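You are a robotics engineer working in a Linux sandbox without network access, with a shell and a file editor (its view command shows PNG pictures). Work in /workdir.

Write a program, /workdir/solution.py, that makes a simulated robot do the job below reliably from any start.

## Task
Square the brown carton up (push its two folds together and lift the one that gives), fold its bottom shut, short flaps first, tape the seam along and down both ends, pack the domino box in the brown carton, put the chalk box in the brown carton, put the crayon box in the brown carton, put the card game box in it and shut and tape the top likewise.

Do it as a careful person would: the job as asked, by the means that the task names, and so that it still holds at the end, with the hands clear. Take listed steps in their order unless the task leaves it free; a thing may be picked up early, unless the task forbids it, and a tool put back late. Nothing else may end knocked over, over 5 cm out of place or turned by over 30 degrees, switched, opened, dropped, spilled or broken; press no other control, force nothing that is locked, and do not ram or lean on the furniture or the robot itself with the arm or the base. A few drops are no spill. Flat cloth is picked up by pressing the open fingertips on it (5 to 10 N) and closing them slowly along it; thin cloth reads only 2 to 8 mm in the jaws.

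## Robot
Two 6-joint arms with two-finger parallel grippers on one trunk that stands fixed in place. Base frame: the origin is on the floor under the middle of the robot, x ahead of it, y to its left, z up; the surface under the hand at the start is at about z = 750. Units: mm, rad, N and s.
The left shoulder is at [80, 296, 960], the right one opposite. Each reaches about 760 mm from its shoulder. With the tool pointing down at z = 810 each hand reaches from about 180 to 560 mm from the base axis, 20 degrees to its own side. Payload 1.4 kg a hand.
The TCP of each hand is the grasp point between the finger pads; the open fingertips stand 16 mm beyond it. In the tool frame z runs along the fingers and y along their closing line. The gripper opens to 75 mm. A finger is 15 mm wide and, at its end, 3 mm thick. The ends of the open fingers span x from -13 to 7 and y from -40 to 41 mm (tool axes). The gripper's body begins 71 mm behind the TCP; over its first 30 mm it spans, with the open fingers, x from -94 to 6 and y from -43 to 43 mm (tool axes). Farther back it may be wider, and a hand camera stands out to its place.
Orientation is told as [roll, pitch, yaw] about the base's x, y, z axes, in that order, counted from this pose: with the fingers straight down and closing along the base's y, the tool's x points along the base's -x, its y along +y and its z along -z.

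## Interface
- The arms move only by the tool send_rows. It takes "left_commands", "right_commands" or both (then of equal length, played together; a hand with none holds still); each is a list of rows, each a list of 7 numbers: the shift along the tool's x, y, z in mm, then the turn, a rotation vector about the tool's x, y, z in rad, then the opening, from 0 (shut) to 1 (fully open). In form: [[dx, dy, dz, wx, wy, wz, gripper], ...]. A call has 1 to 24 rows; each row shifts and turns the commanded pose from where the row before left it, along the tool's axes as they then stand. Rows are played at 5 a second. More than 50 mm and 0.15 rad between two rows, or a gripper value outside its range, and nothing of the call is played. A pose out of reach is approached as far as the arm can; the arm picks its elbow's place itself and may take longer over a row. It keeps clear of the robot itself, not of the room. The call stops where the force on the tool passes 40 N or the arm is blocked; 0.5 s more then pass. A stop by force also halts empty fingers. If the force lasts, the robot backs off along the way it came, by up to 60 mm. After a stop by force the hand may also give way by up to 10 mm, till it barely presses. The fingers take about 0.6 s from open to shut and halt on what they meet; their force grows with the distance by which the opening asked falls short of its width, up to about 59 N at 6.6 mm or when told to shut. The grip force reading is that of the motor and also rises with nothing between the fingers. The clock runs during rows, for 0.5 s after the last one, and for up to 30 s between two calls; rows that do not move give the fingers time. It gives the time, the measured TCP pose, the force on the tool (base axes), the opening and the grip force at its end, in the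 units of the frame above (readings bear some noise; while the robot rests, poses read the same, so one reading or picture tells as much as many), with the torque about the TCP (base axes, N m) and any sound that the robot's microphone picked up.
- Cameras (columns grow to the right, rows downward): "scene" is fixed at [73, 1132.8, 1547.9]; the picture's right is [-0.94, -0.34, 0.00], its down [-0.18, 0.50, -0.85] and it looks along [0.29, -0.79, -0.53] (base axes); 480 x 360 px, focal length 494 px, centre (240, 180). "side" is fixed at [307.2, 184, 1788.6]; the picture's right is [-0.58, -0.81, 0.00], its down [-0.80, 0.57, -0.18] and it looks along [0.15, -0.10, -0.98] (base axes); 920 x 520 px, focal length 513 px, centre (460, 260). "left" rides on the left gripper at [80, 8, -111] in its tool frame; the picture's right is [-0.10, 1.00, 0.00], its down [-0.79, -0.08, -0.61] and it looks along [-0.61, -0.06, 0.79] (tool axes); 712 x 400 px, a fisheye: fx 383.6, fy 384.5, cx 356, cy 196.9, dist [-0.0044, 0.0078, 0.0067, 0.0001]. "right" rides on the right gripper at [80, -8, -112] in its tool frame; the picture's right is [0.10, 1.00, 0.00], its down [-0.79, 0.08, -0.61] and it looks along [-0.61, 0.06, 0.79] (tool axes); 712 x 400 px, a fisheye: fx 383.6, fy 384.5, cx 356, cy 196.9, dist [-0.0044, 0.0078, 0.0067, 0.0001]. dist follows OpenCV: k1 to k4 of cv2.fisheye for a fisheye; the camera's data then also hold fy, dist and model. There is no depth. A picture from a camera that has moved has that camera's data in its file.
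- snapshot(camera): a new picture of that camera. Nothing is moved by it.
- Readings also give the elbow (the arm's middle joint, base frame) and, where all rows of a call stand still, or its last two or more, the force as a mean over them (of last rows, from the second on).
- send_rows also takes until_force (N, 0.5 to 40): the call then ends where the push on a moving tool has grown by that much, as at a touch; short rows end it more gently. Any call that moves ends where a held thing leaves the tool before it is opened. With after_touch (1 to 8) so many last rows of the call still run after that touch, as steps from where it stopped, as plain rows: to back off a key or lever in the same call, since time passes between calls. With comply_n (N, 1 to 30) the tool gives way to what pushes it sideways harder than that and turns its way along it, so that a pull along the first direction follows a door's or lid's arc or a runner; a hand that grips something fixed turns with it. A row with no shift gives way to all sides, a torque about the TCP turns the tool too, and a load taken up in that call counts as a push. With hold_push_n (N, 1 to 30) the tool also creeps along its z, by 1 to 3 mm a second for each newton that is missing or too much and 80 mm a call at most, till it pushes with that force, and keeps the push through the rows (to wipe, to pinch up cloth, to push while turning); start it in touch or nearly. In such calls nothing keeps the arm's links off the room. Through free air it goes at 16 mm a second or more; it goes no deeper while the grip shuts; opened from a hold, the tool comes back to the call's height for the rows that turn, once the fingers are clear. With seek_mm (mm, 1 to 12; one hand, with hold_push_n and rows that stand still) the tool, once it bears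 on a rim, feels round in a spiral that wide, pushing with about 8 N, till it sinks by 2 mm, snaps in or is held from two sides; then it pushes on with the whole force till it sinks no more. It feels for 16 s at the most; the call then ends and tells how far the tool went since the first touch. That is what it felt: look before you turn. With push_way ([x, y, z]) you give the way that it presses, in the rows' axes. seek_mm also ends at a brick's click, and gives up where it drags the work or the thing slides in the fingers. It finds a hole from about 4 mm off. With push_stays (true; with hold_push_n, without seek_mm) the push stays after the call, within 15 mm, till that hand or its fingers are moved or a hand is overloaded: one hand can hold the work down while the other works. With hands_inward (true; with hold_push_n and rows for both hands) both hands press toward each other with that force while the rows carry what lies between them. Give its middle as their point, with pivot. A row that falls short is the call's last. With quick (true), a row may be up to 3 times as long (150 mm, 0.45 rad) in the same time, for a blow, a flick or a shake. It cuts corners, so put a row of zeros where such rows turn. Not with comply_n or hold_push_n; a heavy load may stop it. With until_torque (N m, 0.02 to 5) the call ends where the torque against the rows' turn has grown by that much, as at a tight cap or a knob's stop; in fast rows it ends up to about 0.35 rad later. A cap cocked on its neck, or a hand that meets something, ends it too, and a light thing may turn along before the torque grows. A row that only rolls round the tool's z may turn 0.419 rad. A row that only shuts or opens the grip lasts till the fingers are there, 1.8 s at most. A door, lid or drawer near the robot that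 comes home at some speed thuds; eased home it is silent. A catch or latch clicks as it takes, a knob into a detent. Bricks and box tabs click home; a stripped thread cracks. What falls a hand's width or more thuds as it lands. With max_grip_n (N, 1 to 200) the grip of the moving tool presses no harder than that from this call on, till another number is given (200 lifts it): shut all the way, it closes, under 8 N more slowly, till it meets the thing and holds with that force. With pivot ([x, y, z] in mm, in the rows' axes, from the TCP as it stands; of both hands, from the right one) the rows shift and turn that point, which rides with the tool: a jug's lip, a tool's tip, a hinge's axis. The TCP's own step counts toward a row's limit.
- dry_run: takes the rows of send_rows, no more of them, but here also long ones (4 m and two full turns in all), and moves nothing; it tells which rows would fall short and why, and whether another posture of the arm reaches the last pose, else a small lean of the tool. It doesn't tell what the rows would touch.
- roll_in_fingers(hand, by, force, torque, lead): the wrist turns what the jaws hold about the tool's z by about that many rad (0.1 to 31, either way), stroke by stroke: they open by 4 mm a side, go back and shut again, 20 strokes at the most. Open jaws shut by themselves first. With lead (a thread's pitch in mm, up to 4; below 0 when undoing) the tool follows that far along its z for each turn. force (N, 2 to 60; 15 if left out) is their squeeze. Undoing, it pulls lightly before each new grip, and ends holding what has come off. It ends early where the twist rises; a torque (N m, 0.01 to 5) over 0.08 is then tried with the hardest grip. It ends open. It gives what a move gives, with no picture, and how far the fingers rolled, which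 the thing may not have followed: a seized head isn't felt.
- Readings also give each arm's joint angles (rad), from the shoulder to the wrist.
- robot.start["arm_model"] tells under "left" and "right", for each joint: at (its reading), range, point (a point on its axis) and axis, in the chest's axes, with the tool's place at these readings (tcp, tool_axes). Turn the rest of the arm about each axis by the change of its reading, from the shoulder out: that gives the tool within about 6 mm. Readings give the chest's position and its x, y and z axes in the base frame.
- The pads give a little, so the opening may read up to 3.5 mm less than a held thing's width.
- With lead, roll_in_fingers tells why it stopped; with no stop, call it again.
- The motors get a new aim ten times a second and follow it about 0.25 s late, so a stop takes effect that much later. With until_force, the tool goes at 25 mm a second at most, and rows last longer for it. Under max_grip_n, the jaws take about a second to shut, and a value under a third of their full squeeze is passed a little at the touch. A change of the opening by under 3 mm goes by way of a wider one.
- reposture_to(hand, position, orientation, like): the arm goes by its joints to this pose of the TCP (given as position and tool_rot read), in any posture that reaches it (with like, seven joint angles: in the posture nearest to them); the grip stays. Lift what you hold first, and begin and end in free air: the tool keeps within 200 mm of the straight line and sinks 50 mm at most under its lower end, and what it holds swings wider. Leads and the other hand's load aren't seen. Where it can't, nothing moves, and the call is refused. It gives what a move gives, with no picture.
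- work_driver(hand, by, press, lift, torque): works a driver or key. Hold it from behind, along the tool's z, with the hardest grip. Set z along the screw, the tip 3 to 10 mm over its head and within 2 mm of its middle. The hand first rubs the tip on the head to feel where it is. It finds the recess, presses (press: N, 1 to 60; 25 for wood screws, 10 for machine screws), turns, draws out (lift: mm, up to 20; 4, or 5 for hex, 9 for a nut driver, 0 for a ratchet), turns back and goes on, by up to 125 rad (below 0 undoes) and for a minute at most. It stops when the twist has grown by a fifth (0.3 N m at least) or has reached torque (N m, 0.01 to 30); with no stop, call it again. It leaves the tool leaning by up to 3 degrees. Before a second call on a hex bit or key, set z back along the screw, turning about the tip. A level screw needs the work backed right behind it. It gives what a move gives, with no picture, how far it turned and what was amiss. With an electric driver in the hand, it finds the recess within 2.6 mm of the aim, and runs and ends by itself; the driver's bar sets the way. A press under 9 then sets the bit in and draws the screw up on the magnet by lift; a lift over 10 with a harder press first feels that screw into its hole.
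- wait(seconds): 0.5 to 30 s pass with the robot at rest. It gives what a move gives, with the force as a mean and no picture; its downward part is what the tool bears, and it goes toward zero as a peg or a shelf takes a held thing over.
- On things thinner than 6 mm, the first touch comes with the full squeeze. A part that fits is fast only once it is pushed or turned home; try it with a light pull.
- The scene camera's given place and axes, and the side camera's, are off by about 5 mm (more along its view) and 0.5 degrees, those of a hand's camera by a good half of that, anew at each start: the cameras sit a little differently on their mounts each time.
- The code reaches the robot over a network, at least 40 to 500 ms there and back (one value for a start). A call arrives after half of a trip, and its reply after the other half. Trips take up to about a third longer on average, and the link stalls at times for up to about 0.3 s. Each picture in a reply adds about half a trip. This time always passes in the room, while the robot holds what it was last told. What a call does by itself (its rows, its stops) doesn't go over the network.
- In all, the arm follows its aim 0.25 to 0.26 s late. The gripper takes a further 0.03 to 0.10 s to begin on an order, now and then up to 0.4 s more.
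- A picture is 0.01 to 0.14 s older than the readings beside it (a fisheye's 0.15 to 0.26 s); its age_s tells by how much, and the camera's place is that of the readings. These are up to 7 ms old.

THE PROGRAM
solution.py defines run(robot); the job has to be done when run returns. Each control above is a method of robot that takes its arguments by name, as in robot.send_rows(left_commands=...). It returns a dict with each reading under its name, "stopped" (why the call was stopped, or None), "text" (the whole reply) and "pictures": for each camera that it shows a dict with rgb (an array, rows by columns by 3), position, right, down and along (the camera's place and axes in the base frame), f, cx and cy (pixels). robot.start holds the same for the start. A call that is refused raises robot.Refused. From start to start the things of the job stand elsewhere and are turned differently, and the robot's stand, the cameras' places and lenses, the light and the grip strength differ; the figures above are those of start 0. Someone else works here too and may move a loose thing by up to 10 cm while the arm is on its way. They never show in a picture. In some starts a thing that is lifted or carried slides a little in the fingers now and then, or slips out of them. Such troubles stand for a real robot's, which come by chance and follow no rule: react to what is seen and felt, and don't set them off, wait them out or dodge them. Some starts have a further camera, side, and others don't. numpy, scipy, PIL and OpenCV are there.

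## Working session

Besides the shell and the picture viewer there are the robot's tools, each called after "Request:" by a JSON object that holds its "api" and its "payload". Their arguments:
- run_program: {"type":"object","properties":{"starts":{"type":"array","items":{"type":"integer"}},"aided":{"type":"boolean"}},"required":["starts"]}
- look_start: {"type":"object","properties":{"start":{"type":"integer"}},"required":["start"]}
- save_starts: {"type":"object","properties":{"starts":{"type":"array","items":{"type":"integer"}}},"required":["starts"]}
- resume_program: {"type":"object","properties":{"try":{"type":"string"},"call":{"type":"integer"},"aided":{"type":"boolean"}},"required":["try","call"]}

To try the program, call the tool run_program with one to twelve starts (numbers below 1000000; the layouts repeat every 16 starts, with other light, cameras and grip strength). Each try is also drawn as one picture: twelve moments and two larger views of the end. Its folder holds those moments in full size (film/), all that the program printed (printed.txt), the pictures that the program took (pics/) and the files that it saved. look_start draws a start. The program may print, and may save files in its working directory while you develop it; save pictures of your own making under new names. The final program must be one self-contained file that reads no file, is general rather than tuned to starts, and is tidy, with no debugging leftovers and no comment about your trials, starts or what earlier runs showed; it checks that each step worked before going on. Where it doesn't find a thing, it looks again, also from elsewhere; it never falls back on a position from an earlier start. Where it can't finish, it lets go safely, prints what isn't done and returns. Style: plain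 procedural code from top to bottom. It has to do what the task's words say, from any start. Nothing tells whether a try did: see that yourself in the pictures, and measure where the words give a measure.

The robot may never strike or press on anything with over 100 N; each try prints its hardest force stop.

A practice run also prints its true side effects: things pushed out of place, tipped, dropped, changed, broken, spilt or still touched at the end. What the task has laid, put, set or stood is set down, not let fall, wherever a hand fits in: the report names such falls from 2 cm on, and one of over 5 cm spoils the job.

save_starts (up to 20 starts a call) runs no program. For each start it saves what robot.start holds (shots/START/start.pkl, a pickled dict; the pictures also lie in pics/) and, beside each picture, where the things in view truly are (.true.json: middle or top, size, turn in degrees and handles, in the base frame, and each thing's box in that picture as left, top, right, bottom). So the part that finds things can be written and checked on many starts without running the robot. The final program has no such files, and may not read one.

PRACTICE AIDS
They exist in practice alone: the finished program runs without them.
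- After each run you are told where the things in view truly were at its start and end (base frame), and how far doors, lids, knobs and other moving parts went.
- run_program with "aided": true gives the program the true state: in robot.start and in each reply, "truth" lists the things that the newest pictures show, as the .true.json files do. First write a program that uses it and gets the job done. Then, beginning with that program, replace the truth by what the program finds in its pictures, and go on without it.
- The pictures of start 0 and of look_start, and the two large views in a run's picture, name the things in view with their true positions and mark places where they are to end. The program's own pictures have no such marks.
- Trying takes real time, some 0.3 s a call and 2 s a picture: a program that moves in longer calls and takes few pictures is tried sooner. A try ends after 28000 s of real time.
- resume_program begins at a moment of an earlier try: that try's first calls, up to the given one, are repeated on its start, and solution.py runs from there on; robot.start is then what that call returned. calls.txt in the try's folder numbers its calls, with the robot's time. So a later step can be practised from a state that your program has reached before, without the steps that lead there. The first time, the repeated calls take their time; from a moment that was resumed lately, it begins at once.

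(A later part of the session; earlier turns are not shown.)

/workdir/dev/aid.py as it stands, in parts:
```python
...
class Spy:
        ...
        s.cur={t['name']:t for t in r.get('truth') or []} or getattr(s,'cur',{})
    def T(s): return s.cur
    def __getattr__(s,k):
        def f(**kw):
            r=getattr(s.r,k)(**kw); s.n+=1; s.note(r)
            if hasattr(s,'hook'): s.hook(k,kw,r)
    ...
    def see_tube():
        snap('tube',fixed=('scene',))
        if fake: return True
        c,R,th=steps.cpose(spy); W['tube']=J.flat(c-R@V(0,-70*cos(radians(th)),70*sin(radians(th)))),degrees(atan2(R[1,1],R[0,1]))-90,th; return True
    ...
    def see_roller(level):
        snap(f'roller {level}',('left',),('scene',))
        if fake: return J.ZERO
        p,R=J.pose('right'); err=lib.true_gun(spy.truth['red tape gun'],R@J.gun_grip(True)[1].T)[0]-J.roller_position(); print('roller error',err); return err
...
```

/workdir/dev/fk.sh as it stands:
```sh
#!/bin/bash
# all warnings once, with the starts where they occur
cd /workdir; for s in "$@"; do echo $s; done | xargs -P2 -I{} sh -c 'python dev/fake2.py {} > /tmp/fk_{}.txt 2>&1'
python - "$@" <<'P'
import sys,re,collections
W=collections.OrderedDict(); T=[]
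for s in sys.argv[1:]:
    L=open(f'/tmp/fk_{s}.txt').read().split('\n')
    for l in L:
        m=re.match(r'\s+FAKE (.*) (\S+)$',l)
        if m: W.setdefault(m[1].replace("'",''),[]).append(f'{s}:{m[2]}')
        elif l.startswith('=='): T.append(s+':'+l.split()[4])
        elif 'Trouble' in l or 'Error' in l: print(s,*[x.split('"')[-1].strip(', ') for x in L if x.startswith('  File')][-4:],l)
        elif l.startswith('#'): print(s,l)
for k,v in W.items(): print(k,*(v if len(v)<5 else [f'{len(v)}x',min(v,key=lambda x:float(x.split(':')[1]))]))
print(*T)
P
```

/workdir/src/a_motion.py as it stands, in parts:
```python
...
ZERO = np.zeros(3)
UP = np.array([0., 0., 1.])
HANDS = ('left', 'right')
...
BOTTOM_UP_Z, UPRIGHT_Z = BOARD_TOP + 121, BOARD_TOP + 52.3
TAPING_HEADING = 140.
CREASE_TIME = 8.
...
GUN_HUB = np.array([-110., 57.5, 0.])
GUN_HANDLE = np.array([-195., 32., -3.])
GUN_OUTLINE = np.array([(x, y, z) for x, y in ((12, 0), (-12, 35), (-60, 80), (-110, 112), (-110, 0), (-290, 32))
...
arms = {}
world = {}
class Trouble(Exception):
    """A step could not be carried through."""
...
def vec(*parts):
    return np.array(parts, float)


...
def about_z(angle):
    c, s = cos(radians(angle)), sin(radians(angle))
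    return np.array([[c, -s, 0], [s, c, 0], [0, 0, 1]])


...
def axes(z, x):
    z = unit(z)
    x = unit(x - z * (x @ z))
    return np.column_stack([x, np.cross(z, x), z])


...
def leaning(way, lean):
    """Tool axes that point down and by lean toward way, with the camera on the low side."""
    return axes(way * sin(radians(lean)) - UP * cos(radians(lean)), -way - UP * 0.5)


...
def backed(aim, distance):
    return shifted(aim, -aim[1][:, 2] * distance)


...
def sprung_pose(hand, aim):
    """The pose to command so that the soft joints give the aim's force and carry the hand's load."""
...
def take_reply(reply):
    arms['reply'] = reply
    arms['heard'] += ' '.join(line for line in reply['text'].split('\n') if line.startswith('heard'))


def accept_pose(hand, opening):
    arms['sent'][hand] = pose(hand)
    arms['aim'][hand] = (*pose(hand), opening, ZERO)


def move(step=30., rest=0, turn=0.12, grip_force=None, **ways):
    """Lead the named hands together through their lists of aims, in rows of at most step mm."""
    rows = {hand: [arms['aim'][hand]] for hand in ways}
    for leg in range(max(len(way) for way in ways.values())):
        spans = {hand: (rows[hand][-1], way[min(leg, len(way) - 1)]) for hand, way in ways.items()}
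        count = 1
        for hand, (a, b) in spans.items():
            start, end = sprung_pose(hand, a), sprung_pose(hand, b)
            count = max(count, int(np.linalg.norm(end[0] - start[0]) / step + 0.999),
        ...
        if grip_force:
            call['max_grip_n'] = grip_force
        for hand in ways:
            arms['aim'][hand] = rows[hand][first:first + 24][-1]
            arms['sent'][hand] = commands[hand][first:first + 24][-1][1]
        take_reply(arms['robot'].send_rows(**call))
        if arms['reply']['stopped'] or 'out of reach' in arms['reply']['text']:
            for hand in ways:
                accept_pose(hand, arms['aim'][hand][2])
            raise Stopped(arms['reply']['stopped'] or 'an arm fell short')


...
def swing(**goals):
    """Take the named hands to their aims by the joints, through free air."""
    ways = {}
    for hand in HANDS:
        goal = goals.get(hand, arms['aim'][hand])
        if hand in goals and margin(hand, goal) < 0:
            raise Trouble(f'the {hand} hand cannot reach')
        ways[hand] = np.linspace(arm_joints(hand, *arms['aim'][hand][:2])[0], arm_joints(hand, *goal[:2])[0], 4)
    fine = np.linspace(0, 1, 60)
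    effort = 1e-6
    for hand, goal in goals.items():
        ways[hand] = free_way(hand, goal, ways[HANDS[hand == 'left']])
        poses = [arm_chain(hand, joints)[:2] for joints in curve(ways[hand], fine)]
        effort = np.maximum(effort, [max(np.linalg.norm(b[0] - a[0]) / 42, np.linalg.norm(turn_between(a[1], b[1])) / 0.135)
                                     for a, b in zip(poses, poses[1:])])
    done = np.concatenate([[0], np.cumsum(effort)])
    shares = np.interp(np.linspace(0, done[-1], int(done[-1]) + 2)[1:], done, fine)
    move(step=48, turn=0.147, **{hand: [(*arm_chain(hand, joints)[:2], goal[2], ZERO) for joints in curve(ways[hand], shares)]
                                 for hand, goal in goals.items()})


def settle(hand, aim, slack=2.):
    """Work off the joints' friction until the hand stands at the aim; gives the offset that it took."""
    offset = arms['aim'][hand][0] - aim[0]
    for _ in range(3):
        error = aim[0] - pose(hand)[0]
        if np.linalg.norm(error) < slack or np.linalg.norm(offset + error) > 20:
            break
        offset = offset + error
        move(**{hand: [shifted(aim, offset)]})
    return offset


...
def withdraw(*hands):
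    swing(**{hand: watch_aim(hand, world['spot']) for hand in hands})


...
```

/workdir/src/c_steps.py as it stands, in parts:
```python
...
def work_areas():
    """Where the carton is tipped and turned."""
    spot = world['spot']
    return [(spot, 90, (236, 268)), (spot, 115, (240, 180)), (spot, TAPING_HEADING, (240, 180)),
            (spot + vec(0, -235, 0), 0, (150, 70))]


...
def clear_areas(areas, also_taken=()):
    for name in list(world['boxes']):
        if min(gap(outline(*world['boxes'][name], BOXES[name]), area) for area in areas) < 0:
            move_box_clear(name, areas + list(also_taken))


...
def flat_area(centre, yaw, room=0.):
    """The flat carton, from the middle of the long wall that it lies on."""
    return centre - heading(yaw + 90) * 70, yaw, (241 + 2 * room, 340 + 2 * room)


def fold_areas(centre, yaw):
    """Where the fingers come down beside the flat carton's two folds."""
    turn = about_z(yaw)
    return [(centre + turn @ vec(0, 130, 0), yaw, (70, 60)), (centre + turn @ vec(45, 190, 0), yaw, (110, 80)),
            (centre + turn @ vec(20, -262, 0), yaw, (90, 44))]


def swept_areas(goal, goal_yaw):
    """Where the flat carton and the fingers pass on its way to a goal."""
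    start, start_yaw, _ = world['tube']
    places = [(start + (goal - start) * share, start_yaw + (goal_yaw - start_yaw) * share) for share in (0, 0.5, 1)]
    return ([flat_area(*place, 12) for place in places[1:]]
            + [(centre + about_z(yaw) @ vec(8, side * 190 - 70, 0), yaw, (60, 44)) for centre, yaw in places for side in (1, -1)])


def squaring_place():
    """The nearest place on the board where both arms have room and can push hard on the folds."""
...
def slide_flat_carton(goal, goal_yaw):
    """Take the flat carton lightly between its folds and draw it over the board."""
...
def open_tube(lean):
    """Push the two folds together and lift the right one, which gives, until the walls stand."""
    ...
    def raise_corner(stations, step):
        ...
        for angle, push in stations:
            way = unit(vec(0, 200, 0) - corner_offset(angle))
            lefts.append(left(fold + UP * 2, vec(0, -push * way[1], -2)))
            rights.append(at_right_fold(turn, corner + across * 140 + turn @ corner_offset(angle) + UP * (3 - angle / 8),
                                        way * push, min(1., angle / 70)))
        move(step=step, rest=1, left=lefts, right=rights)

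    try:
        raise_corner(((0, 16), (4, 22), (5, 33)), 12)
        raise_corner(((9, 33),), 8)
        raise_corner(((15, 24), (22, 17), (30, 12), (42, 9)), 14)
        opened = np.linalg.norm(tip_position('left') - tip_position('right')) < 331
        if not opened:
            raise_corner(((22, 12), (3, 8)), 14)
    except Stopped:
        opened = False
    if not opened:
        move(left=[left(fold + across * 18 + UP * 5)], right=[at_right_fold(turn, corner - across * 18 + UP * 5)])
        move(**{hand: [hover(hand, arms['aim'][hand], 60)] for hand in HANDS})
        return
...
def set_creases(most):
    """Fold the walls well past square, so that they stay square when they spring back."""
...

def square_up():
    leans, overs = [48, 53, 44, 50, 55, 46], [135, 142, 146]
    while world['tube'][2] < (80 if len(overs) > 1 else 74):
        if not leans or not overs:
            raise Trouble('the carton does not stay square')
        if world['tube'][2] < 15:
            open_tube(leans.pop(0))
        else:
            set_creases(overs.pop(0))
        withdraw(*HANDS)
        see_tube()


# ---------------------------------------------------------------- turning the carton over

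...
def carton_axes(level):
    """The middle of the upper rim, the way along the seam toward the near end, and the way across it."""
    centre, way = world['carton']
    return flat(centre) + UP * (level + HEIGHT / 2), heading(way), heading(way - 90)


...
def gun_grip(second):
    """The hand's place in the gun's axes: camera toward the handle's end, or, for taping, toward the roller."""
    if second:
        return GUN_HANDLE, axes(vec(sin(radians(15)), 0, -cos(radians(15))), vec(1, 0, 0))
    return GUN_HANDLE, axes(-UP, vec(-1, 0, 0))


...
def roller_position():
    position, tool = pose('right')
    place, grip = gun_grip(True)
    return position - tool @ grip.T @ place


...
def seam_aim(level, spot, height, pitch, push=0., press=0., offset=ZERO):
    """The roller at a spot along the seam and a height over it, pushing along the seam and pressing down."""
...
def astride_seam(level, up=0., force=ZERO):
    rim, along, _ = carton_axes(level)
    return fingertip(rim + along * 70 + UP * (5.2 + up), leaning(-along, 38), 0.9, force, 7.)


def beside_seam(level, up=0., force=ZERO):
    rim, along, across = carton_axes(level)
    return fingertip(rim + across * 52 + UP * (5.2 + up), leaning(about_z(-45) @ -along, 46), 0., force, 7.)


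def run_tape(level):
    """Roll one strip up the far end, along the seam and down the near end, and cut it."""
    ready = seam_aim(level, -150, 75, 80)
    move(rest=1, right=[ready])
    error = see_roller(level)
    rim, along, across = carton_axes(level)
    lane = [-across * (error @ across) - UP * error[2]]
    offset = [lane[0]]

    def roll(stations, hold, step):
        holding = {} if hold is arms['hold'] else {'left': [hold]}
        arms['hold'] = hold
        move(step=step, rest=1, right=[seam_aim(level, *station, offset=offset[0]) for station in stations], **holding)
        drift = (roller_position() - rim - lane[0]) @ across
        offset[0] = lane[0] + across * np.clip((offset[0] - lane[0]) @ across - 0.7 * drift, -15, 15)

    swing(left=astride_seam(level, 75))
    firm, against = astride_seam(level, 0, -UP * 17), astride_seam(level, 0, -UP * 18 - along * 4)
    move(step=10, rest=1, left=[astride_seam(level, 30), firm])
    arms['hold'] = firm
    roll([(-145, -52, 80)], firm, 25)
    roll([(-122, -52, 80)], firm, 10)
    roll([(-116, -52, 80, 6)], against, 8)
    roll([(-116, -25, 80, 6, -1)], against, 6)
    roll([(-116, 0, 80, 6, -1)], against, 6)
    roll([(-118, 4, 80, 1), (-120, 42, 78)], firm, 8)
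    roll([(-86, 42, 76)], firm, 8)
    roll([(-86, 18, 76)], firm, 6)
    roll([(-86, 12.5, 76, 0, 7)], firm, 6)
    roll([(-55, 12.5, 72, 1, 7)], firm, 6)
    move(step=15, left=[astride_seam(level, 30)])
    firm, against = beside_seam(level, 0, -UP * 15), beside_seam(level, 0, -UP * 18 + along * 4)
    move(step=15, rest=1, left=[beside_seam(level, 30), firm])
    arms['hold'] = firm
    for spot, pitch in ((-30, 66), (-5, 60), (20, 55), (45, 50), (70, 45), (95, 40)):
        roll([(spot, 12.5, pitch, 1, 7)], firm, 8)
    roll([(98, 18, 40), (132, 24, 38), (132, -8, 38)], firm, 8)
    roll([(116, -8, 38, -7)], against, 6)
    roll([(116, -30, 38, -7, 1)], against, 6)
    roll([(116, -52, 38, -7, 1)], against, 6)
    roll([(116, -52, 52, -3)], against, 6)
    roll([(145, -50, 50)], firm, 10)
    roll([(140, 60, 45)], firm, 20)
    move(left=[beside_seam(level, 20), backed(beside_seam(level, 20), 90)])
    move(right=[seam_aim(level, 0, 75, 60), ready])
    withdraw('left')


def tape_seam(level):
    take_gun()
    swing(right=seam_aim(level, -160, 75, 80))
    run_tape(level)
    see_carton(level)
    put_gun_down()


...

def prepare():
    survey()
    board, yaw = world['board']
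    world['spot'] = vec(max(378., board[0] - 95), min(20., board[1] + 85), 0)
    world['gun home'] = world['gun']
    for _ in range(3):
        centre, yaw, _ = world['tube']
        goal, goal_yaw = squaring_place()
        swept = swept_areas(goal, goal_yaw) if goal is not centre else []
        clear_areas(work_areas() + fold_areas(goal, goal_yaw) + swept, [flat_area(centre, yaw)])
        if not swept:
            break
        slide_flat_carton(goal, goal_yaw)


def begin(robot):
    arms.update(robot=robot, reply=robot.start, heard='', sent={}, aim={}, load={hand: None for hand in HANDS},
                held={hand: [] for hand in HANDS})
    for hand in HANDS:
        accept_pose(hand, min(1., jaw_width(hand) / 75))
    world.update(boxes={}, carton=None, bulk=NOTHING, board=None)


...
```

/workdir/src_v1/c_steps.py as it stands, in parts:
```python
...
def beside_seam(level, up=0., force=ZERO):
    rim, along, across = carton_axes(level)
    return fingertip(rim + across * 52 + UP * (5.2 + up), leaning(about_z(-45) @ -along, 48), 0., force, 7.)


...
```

View /workdir/v/a.png

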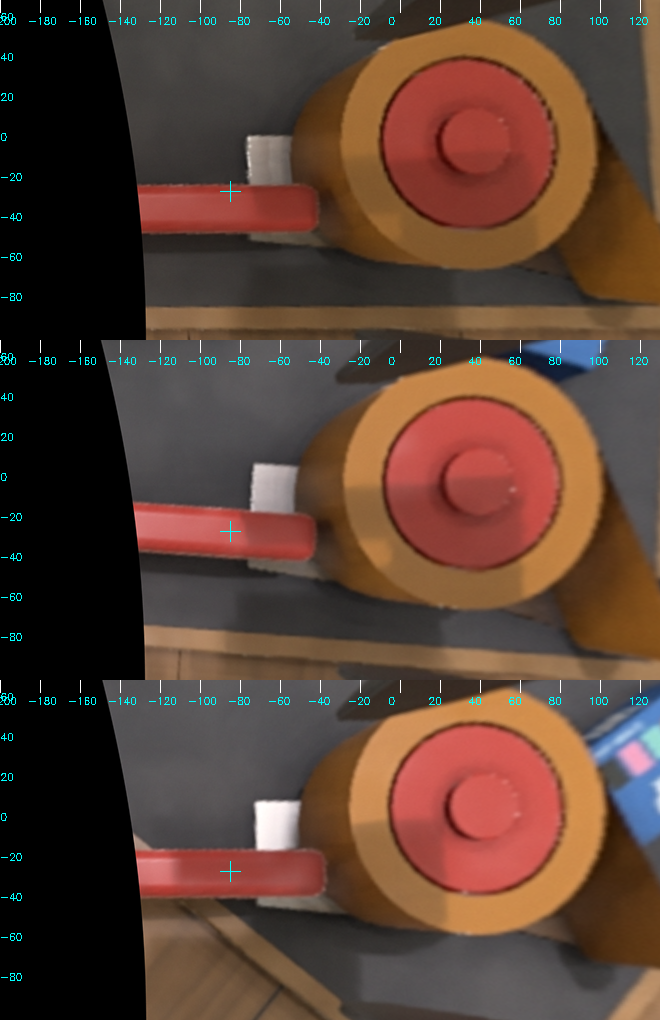

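```bash
cd /workdir; python - <<'P'
s=open('src/a_motion.py').read()
s=s.replace("TAPING_HEADING = 140.","TAPING_HEADING = 154.")
s=s.replace("""                accept_pose(hand, arms['aim'][hand][2])
            raise Stopped""","""                accept_pose(hand, arms['aim'][hand][2])
                arms['astray'].add(hand)
            raise Stopped""")
s=s.replace('''def move(step=30.''','''def regain_pose(hand):
    """After a stop the commanded pose is known only roughly; set it anew, in free air."""
    position, tool = sprung_pose(hand, arms['aim'][hand])
    angles = Rotation.from_matrix(tool @ np.diag([-1., 1., -1.])).as_euler('xyz')
    try:
        take_reply(arms['robot'].reposture_to(hand=hand, position=position.tolist(), orientation=angles.tolist(),
                                              like=list(arms['reply'][hand + '_joint angles'])))
    except arms['robot'].Refused:
        return
    arms['sent'][hand] = position, tool
    arms['astray'].discard(hand)


def move(step=30.''')
s=s.replace("""                                 for hand, goal in goals.items()})


def settle""","""                                 for hand, goal in goals.items()})
    for hand in arms['astray'] & set(goals):
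        regain_pose(hand)


def settle""")
s=s.replace("GUN_HANDLE = np.array([-195., 32., -3.])","GUN_HANDLE = np.array([-195., 32., -3.])")
open('src/a_motion.py','w').write(s)
s=open('src/c_steps.py').read()
s=s.replace("heard='', sent={}","heard='', astray=set(), sent={}")
s=s.replace("""        raise_corner(((0, 16), (4, 22), (5, 33)), 12)
        raise_corner(((9, 33),), 8)
        raise_corner(((15, 24), (22, 17), (30, 12), (42, 9)), 14)
""","""        raise_corner(((0, 12),), 14)
        raise_corner(((4, 22), (5, 33), (5, 33), (7, 33), (9, 33), (9, 33), (15, 24), (22, 17), (30, 12), (42, 9)), 15)
""")
s=s.replace("""    return GUN_HANDLE, axes(-UP, vec(-1, 0, 0))""","""    return GUN_HANDLE - vec(10, 0, 0), axes(vec(sin(radians(12)), 0, -cos(radians(12))), vec(-1, 0, 0))""")
s=s.replace("leaning(about_z(-45) @ -along, 46)","leaning(about_z(-45) @ -along, 48)")
a=s.index("def run_tape"); b=s.index("def tape_seam")
s=s[:a]+'''def run_tape(level):
    """Roll one strip up the far end, along the seam and down the near end, and cut it."""
    ready = seam_aim(level, -150, 75, 80)
    move(rest=1, right=[ready])
    error = see_roller(level)
    rim, along, across = carton_axes(level)
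    lane, lead = -error, ZERO

    def roll(step, *stations, **hold):
        nonlocal lead
        move(step=step, rest=1, right=[seam_aim(level, *station, offset=lane + lead) for station in stations], **hold)
        lead = across * np.clip((lead - 0.7 * (roller_position() - rim - lane)) @ across, -15, 15)

    firm, against = [astride_seam(level, 0, -UP * 17)], [astride_seam(level, 0, -UP * 18 - along * 4)]
    swing(left=astride_seam(level, 75))
    move(step=10, rest=1, left=[astride_seam(level, 30)] + firm)
    roll(25, (-145, -52, 80))
    roll(10, (-122, -52, 80))
    roll(8, (-116, -52, 80, 6), left=against)
    lane = lane + along * np.clip((roller_position() - rim - lane) @ along + 115, -12, 12)
    roll(6, (-116, -25, 80, 6, -1))
    roll(6, (-116, 0, 80, 6, -1))
    roll(8, (-118, 4, 80, 1), (-120, 42, 78), left=firm)
    roll(8, (-82, 42, 76, 1))
    roll(6, (-82, 18, 76, 1))
    roll(6, (-82, 12.5, 76, 1, 7))
    roll(6, (-55, 12.5, 72, 2, 7))
    firm, against = [beside_seam(level, 0, -UP * 15)], [beside_seam(level, 0, -UP * 18 + along * 4)]
    move(step=15, left=[astride_seam(level, 30)])
    move(step=15, rest=1, left=[beside_seam(level, 30)] + firm)
    for spot, pitch in ((-30, 64), (-5, 56), (20, 50), (45, 45), (70, 42), (92, 40)):
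        roll(8, (spot, 12.5, pitch, 2, 7))
    roll(8, (98, 18, 40), (132, 24, 38), (132, -8, 38))
    roll(6, (116, -8, 38, -7), left=against)
    roll(6, (116, -30, 38, -7, 1))
    roll(6, (116, -52, 38, -7, 1))
    roll(6, (116, -52, 52, -3))
    roll(10, (142, -50, 52), left=firm)
    roll(20, (135, 50, 52))
    move(step=20, left=[beside_seam(level, 20), backed(beside_seam(level, 20), 90)])
    move(right=[seam_aim(level, 0, 75, 60), ready])
    withdraw('left')


'''+s[b:]
a=s.index("def square_up"); b=s.index("# ---------------------------------------------------------------- turning")
s=s[:a]+'''def place_flat_carton():
    """Make room for the work and bring the flat carton to where it can be squared."""
    for _ in range(3):
        centre, yaw, _ = world['tube']
        goal, goal_yaw = squaring_place()
        swept = swept_areas(goal, goal_yaw) if goal is not centre else []
        clear_areas(work_areas() + fold_areas(goal, goal_yaw) + swept, [flat_area(centre, yaw)])
        if not swept:
            break
        slide_flat_carton(goal, goal_yaw)


def square_up():
    leans, overs = [48, 48, 53, 44, 50, 46], [135, 142, 146]
    while world['tube'][2] < (80 if len(overs) > 1 else 74):
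        if not leans or not overs:
            raise Trouble('the carton does not stay square')
        if world['tube'][2] < 15:
            place_flat_carton()
            open_tube(leans.pop(0))
        else:
            set_creases(overs.pop(0))
        withdraw(*HANDS)
        see_tube()


'''+s[b:]
a=s.index("    for _ in range(3):\n        centre, yaw, _ = world['tube']",s.index("def prepare")); b=s.index("def begin")
s=s[:a]+"\n\n"+s[b:]
s=s.replace("(spot, 115, (240, 180)), (spot, TAPING_HEADING, (240, 180))","(spot, 122, (240, 180)), (spot, TAPING_HEADING, (240, 180))")
open('src/c_steps.py','w').write(s)
s=open('dev/aid.py').read()
s=s.replace("    def T(s): return s.cur\n","    def T(s): return s.cur\n    @property\n    def Refused(s): return s.r.Refused\n")
open('dev/aid.py','w').write(s)
P
time dev/fk.sh $(seq 0 15) 2>&1 | grep -v "hand-hand.*fold_"
```

```text
11 line 111, in run line 806, in pack line 786, in pack_box line 146, in pick_box job.Trouble: the card game box could not be gripped
low left [approach:78, move_box_clear:189] 0:-1
low right [approach:78, move_box_clear:189] 0:0
low right [lift_away:82, move_box_clear:194] 8x 2:-5
carton left [tip_over:439, stand_bottom_up:459] 16x 0:-7
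carton right [turn_crosswise:473, repeat:569] 16x 0:0
domino box left [open_tube:312, square_up:400] 1:-3 6:-2
chalk box right [tip_over:440, turn_upright:488] 1:-10
low left [lift_away:82, move_box_clear:194] 4:-5
gun0 right [tip_over:440, stand_bottom_up:459] 4:-7
beam right [pick_box:135, pack_box:786] 5:0 8:0 13:0
beam right [set_jaws:386, pick_box:136] 5:0 8:0 13:0
beam right [pick_box:137, pack_box:786] 5:0 8:0 13:0
beam right [approach:78, pick_box:127] 15:-1
beam right [pick_box:134, move_box_clear:185] 15:-1
beam right [pick_box:137, move_box_clear:185] 15:-1
0:762 1:678 2:761 3:761 4:744 5:740 6:761 7:738 8:719 9:721 10:757 11:560 12:736 13:722 14:699 15:741
real	1m53.526s
user	3m25.870s
sys	0m7.940s
```

```bash
cd /workdir; cat solution.py; wc -l src/*.py dev/*.py; ls runs | tail -20
```

```text
import sys; sys.path.insert(0,'/workdir/dev')
import aid
run=aid.make()
   413 src/a_motion.py
   827 src/c_steps.py
   116 dev/aid.py
    20 dev/arm2.py
    42 dev/cam.py
     8 dev/crop.py
    36 dev/e1.py
    55 dev/e2.py
    32 dev/fake.py
    71 dev/fake2.py
    15 dev/hand.py
    52 dev/kin.py
    29 dev/lay.py
   176 dev/lib.py
    13 dev/mont.py
    24 dev/s1.py
    26 dev/s10.py
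     8 dev/s11.py
     8 dev/s12.py
    23 dev/s13.py
    12 dev/s2.py
    12 dev/s3.py
    15 dev/s4.py
    12 dev/s5.py
    26 dev/s6.py
    19 dev/s7.py
    15 dev/s8.py
    29 dev/s9.py
   177 dev/steps.py
  2311 total
041_start14
041_start7
041_start9
042_start9
043_start9
044_start11
044_start14
044_start15
044_start16
044_start23
044_start25
045_start14
046_start14
047_start14
048_start11
048_start14
048_start15
048_start16
048_start23
048_start25
```

```bash
cd /workdir; cat src/a_motion.py
```

```text
"""Squares up a flat carton, tapes its bottom, packs four boxes in it and tapes its top.

Lengths are in mm, forces in N and angles in degrees, apart from joint angles (rad).
An aim is (position, axes, opening, force): a pose of a hand and the force it is to exert there.
"""
from math import acos, asin, atan2, cos, degrees, hypot, pi, radians, sin

import cv2
import numpy as np
from scipy.spatial.transform import Rotation

ZERO = np.zeros(3)
UP = np.array([0., 0., 1.])
HANDS = ('left', 'right')
SIDE = {'left': 1, 'right': -1}

ARM_BASE = {'left': np.array([60., 300., 960.]), 'right': np.array([60., -300., 960.])}
JOINT_LOW = np.array([-2.58, -1.536, 0.035, -1.536, -1.536, -2.059])
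JOINT_HIGH = np.array([2.58, 2.059, 3.054, 1.536, 1.536, 2.059])
JOINT_STIFFNESS = np.array([80., 80., 80., 10., 10., 10.])
WRIST_TO_TCP = np.array([44., 0., 166.3])
HAND_OUTLINE = np.array([(x, y, z) for x in (-94, -44, 6) for y in (-43, 43) for z in (-71, -101)]
                        + [(x, y, z) for x, z in ((98, -105), (98, -135), (-94, -55), (-50, -30)) for y in (-14, 14)]
                        + [(40, 0, -117), (-80, 0, -170), (-10, 0, -170), (-44, 0, -235), (0, 40, 16), (0, -40, 16)], float)
BEAM = (np.array([40., 0., 0.]), 0., (240., 840.), 885.)
NOTHING = (ZERO, 0., (1., 1.), 0.)

BOARD_TOP = 759.
BOARD_SIZE = (400., 880.)
LENGTH, WIDTH, HEIGHT, FLAP = 203.4, 143.4, 94., 70.
BOTTOM_UP_Z, UPRIGHT_Z = BOARD_TOP + 121, BOARD_TOP + 52.3
TAPING_HEADING = 154.
CREASE_TIME = 8.
CLAMP_FORCE = 6.
BOX_GRIP = 30.
BOXES = {'domino box': (115., 46., 36.), 'chalk box': (85., 45., 30.),
         'crayon box': (95., 50., 28.), 'card game box': (82., 54., 24.)}

GUN_HUB = np.array([-110., 57.5, 0.])
GUN_HANDLE = np.array([-195., 32., -3.])
GUN_OUTLINE = np.array([(x, y, z) for x, y in ((12, 0), (-12, 35), (-60, 80), (-110, 112), (-110, 0), (-290, 32))
                        for z in (-25, 25)], float)
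GUN_LYING_Z = BOARD_TOP + 27

arms = {}
world = {}


class Trouble(Exception):
    """A step could not be carried through."""


class Stopped(Trouble):
    """The robot ended a move by itself."""


# ---------------------------------------------------------------- geometry

def vec(*parts):
    return np.array(parts, float)


def unit(v):
    return v / np.linalg.norm(v)


def flat(v):
    return vec(v[0], v[1], 0)


def bearing(v):
    return degrees(atan2(v[1], v[0]))


def heading(angle):
    return vec(cos(radians(angle)), sin(radians(angle)), 0)


def wrapped(angle, period=360.):
    return (angle + period / 2) % period - period / 2


def about_x(angle):
    c, s = cos(radians(angle)), sin(radians(angle))
    return np.array([[1, 0, 0], [0, c, -s], [0, s, c]])


def about_y(angle):
    c, s = cos(radians(angle)), sin(radians(angle))
    return np.array([[c, 0, s], [0, 1, 0], [-s, 0, c]])


def about_z(angle):
    c, s = cos(radians(angle)), sin(radians(angle))
    return np.array([[c, -s, 0], [s, c, 0], [0, 0, 1]])


def about(axis, angle):
    return Rotation.from_rotvec(axis * radians(angle)).as_matrix()


def turn_between(a, b):
    return Rotation.from_matrix(a.T @ b).as_rotvec()


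def blend(a, b, share):
    return a @ Rotation.from_rotvec(turn_between(a, b) * share).as_matrix()


def axes(z, x):
    z = unit(z)
    x = unit(x - z * (x @ z))
    return np.column_stack([x, np.cross(z, x), z])


def block(low, high):
    return np.array([(x, y, z) for x in (low[0], high[0]) for y in (low[1], high[1]) for z in (low[2], high[2])], float)


def leaning(way, lean):
    """Tool axes that point down and by lean toward way, with the camera on the low side."""
    return axes(way * sin(radians(lean)) - UP * cos(radians(lean)), -way - UP * 0.5)


def fingertip(point, tool, opening=0., force=ZERO, edge=-3.):
    """The aim that puts the fingers' ends, at x = edge, on a point."""
    return point - tool @ vec(edge, 0, 16), tool, opening, force


def shifted(aim, shift):
    return aim[0] + shift, aim[1], aim[2], ZERO


def backed(aim, distance):
    return shifted(aim, -aim[1][:, 2] * distance)


# ---------------------------------------------------------------- arm model

def arm_chain(hand, joints):
    """Pose of the tool, and each joint's axis and a point on it."""
    j = np.degrees(joints)
    turret = about_z(j[0])
    shoulder = ARM_BASE[hand] + turret[:, 0] * 20
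    elbow = shoulder + (turret @ about_y(j[1]))[:, 2] * 264
    fore = elbow + turret @ about_y(j[1] + j[2]) @ vec(-60, 0, 245)
    pitched = turret @ about_y(j[1] + j[2] + j[3])
    wrist = fore + pitched[:, 2] * 74
    tool = pitched @ about_x(j[4]) @ about_z(j[5])
    hinges = [(UP, ARM_BASE[hand]), (turret[:, 1], shoulder), (turret[:, 1], elbow), (turret[:, 1], fore),
              (pitched[:, 0], wrist), (tool[:, 2], wrist)]
    return wrist + tool @ WRIST_TO_TCP, tool, hinges


def arm_joints(hand, position, tool):
    """Joint angles for a pose and their margin to the limits; below 0 it is out of reach."""
    wrist = position - tool @ WRIST_TO_TCP - ARM_BASE[hand]
    local = about_z(-bearing(wrist)) @ tool
    sway = -asin(min(1., max(-1., local[1, 2])))
    pitch = atan2(local[0, 2], local[2, 2])
    rest = (about_y(degrees(pitch)) @ about_x(degrees(sway))).T @ local
    out, high = hypot(wrist[0], wrist[1]) - 20 - 74 * sin(pitch), wrist[2] - 74 * cos(pitch)
    upper, fore = 264., hypot(245, 60)
    stretch = (out ** 2 + high ** 2 - upper ** 2 - fore ** 2) / (2 * upper * fore)
    bend = acos(min(1., max(-1., stretch)))
    shoulder = atan2(out, high) - atan2(fore * sin(bend), upper + fore * cos(bend))
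    elbow = bend + atan2(60, 245)
    joints = vec(radians(bearing(wrist)), shoulder, elbow, wrapped(pitch - shoulder - elbow, 2 * pi), sway,
                 atan2(rest[1, 0], rest[0, 0]))
    return joints, min((joints - JOINT_LOW).min(), (JOINT_HIGH - joints).min(), bend - 0.15 - max(0., stretch - 1))


def margin(hand, aim):
    return arm_joints(hand, aim[0], aim[1])[1]


def within_reach(hand, aim, axis=None):
    """The aim, tilted outward about the fingers' ends by as little as the arm needs."""
    tip = aim[0] + aim[1][:, 2] * 16
    if axis is None:
        axis = np.cross(unit(flat(tip - ARM_BASE[hand])), UP)
    for tilt in range(0, 60, 3):
        tool = about(axis, tilt) @ aim[1]
        tilted = (tip - tool[:, 2] * 16, tool, aim[2], aim[3])
        if margin(hand, tilted) > 0.2:
            return tilted
    return aim


def sprung_pose(hand, aim):
    """The pose to command so that the soft joints give the aim's force and carry the hand's load."""
    position, tool, _, force = aim
    load = arms['load'][hand]
    if load is None and not force.any():
        return position, tool
    torque = ZERO
    if load is not None:
        weight, centre, contact = load
        torque = np.cross(tool @ centre, UP * weight) + np.cross(tool @ contact, force)
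        force = force + UP * weight
    joints = arm_joints(hand, position, tool)[0]
    efforts = [axis @ (np.cross(position - point, force) + torque) / 1000 for axis, point in arm_chain(hand, joints)[2]]
    return arm_chain(hand, joints + np.array(efforts) / JOINT_STIFFNESS)[:2]


# ---------------------------------------------------------------- moving

def pose(hand):
    reply = arms['reply']
    tool = Rotation.from_euler('xyz', reply[hand + '_tool_rot']).as_matrix() @ np.diag([-1., 1., -1.])
    return np.array(reply[hand + '_position'], float), tool


def tip_position(hand):
    position, tool = pose(hand)
    return position + tool @ vec(-3, 0, 16)


def jaw_width(hand):
    return arms['reply'][hand + '_gripper_width']


def take_reply(reply):
    arms['reply'] = reply
    arms['heard'] += ' '.join(line for line in reply['text'].split('\n') if line.startswith('heard'))


def accept_pose(hand, opening):
    arms['sent'][hand] = pose(hand)
    arms['aim'][hand] = (*pose(hand), opening, ZERO)


def regain_pose(hand):
    """After a stop the commanded pose is known only roughly; set it anew, in free air."""
    position, tool = sprung_pose(hand, arms['aim'][hand])
    angles = Rotation.from_matrix(tool @ np.diag([-1., 1., -1.])).as_euler('xyz')
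    try:
        take_reply(arms['robot'].reposture_to(hand=hand, position=position.tolist(), orientation=angles.tolist(),
                                              like=list(arms['reply'][hand + '_joint angles'])))
    except arms['robot'].Refused:
        return
    arms['sent'][hand] = position, tool
    arms['astray'].discard(hand)


def move(step=30., rest=0, turn=0.12, grip_force=None, **ways):
    """Lead the named hands together through their lists of aims, in rows of at most step mm."""
    rows = {hand: [arms['aim'][hand]] for hand in ways}
    for leg in range(max(len(way) for way in ways.values())):
        spans = {hand: (rows[hand][-1], way[min(leg, len(way) - 1)]) for hand, way in ways.items()}
        count = 1
        for hand, (a, b) in spans.items():
            start, end = sprung_pose(hand, a), sprung_pose(hand, b)
            count = max(count, int(np.linalg.norm(end[0] - start[0]) / step + 0.999),
                        int(np.linalg.norm(turn_between(start[1], end[1])) / turn + 0.999))
        for hand, (a, b) in spans.items():
            opening = a[2] if b[2] is None else b[2]
            rows[hand] += [(a[0] + (b[0] - a[0]) * k, blend(a[1], b[1], k), opening, a[3] + (b[3] - a[3]) * k)
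                           for k in np.arange(1, count + 1) / count]
    for hand in ways:
        rows[hand] = rows[hand][1:] + [rows[hand][-1]] * rest
        if min(margin(hand, aim) for aim in rows[hand]) < -0.12:
            raise Trouble(f'the {hand} hand cannot reach')
    commands = {hand: rows_to_commands(hand, rows[hand]) for hand in ways}
    for first in range(0, len(next(iter(rows.values()))), 24):
        call = {hand + '_commands': [command for command, _ in commands[hand][first:first + 24]] for hand in ways}
        if grip_force:
            call['max_grip_n'] = grip_force
        for hand in ways:
            arms['aim'][hand] = rows[hand][first:first + 24][-1]
            arms['sent'][hand] = commands[hand][first:first + 24][-1][1]
        take_reply(arms['robot'].send_rows(**call))
        if arms['reply']['stopped'] or 'out of reach' in arms['reply']['text']:
            for hand in ways:
                accept_pose(hand, arms['aim'][hand][2])
                arms['astray'].add(hand)
            raise Stopped(arms['reply']['stopped'] or 'an arm fell short')


def move_both(stations, **pace):
    move(**{hand: [station[hand] for station in stations] for hand in HANDS}, **pace)


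def rows_to_commands(hand, rows):
    commands = []
    position, tool = arms['sent'][hand]
    for aim in rows:
        target = sprung_pose(hand, aim)
        shift, turn = tool.T @ (target[0] - position), turn_between(tool, target[1])
        shift *= min(1., 49.5 / (np.linalg.norm(shift) + 1e-9))
        turn *= min(1., 0.149 / (np.linalg.norm(turn) + 1e-9))
        position, tool = position + tool @ shift, tool @ Rotation.from_rotvec(turn).as_matrix()
        commands.append(([*map(float, shift), *map(float, turn), float(aim[2])], (position, tool)))
    return commands


def distance_to_block(points, centre, yaw, size, top):
    """How far each point lies outside an upright block; below 0 it is inside."""
    local = (points - flat(centre)) @ about_z(yaw)
    beyond = np.stack([abs(local[..., 0]) - size[0] / 2, abs(local[..., 1]) - size[1] / 2, local[..., 2] - top], -1)
    return np.linalg.norm(np.maximum(beyond, 0), axis=-1) + np.minimum(beyond.max(axis=-1), 0)


def left_fence():
    """The room left of the board, where tall things stand."""
    if world['board'] is None:
        return NOTHING
    centre, yaw = world['board']
    return centre + about_z(yaw) @ vec(100, BOARD_SIZE[1] / 2 + 225, 0), yaw, (560., 400.), 990.


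def hand_points(hand, position, tool):
    return position + np.vstack([HAND_OUTLINE, *arms['held'][hand]]) @ tool.T


def curve(controls, shares):
    a, b, c, d = controls
    return [a * (1 - k) ** 3 + 3 * b * k * (1 - k) ** 2 + 3 * c * k * k * (1 - k) + d * k ** 3 for k in shares]


def free_way(hand, goal, other_way):
    """Control points, in joint angles, of a way to an aim that bows up or aside as far as the obstacles need."""
    a, d = arm_joints(hand, *arms['aim'][hand][:2])[0], arm_joints(hand, *goal[:2])[0]
    shares = np.linspace(0, 1, 16)
    other = HANDS[hand == 'left']
    others = np.array([hand_points(other, *arm_chain(other, joints)[:2]) for joints in curve(other_way, shares)])

    def cost(controls):
        way = curve(controls, shares)
        points = np.array([hand_points(hand, *arm_chain(hand, joints)[:2]) for joints in way])
        rooms = [distance_to_block(points, *obstacle).min(axis=1) for obstacle in (BEAM, world['bulk'], left_fence())]
        rooms.append(points[..., 2].min(axis=1) - BOARD_TOP - 60)
        rooms.append(np.linalg.norm(points[:, :, None] - others[:, None], axis=3).min(axis=(1, 2)) - 40)
        return (np.maximum(0, 40 - np.array(rooms)) ** 2).sum() + 60 * np.linalg.norm(np.diff(way, axis=0), axis=1).sum()

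    def options(joints, toward):
        plain = joints + (toward - joints) / 3
        bows = [vec(turn, -rise, -rise * bend, rise * (1 + bend) * keep, 0, 0) for turn in (0, 0.4, -0.4)
                for rise, bend, keep in ((0, 0, 0), (0.4, 0, 1), (0.3, 1, 0.5), (0.7, 0.3, 0.7))]
        return [plain] + [np.clip(joints + bow, JOINT_LOW + 0.05, JOINT_HIGH - 0.05) for bow in bows[1:]]

    controls = [a, options(a, d)[0], options(d, a)[0], d]
    for _ in range(2):
        controls = min(([a, b, controls[2], d] for b in options(a, d)), key=cost)
        controls = min(([a, controls[1], c, d] for c in options(d, a)), key=cost)
    return controls


def swing(**goals):
    """Take the named hands to their aims by the joints, through free air."""
    ways = {}
    for hand in HANDS:
        goal = goals.get(hand, arms['aim'][hand])
        if hand in goals and margin(hand, goal) < 0:
            raise Trouble(f'the {hand} hand cannot reach')
        ways[hand] = np.linspace(arm_joints(hand, *arms['aim'][hand][:2])[0], arm_joints(hand, *goal[:2])[0], 4)
    fine = np.linspace(0, 1, 60)
    effort = 1e-6
    for hand, goal in goals.items():
        ways[hand] = free_way(hand, goal, ways[HANDS[hand == 'left']])
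        poses = [arm_chain(hand, joints)[:2] for joints in curve(ways[hand], fine)]
        effort = np.maximum(effort, [max(np.linalg.norm(b[0] - a[0]) / 42, np.linalg.norm(turn_between(a[1], b[1])) / 0.135)
                                     for a, b in zip(poses, poses[1:])])
    done = np.concatenate([[0], np.cumsum(effort)])
    shares = np.interp(np.linspace(0, done[-1], int(done[-1]) + 2)[1:], done, fine)
    move(step=48, turn=0.147, **{hand: [(*arm_chain(hand, joints)[:2], goal[2], ZERO) for joints in curve(ways[hand], shares)]
                                 for hand, goal in goals.items()})
    for hand in arms['astray'] & set(goals):
        regain_pose(hand)


def settle(hand, aim, slack=2.):
    """Work off the joints' friction until the hand stands at the aim; gives the offset that it took."""
    offset = arms['aim'][hand][0] - aim[0]
    for _ in range(3):
        error = aim[0] - pose(hand)[0]
        if np.linalg.norm(error) < slack or np.linalg.norm(offset + error) > 20:
            break
        offset = offset + error
        move(**{hand: [shifted(aim, offset)]})
    return offset


def set_jaws(hand, opening, force=None):
    position, tool, _, push = arms['aim'][hand]
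    move(rest=1, grip_force=force, **{hand: [(position, tool, opening, push)]})


def dwell(seconds):
    take_reply(arms['robot'].wait(seconds=seconds))


def watch_aim(hand, spot):
    """A raised pose, clear of the work, from which the hand's camera overlooks a spot."""
    joints = vec(radians(bearing(spot - ARM_BASE[hand])), -0.15, 1.4, 1.45, 0, 0)
    return (*arm_chain(hand, joints)[:2], 1., ZERO)


def withdraw(*hands):
    swing(**{hand: watch_aim(hand, world['spot']) for hand in hands})


def make_way(hand, spot):
    """Turn the other arm aside if it stands where this one has to reach."""
    other = HANDS[hand == 'left']
    line = np.linspace(ARM_BASE[hand], spot, 12)[:, :2]

    def room(aim):
        return np.linalg.norm(hand_points(other, *aim[:2])[:, None, :2] - line, axis=2).min()

    if room(arms['aim'][other]) < 130:
        aims = [watch_aim(other, ARM_BASE[other] + heading(SIDE[hand] * turn)) for turn in (40, 30, 20, 10, 0)]
        swing(**{other: next((aim for aim in aims if room(aim) > 140), aims[-1])})
```

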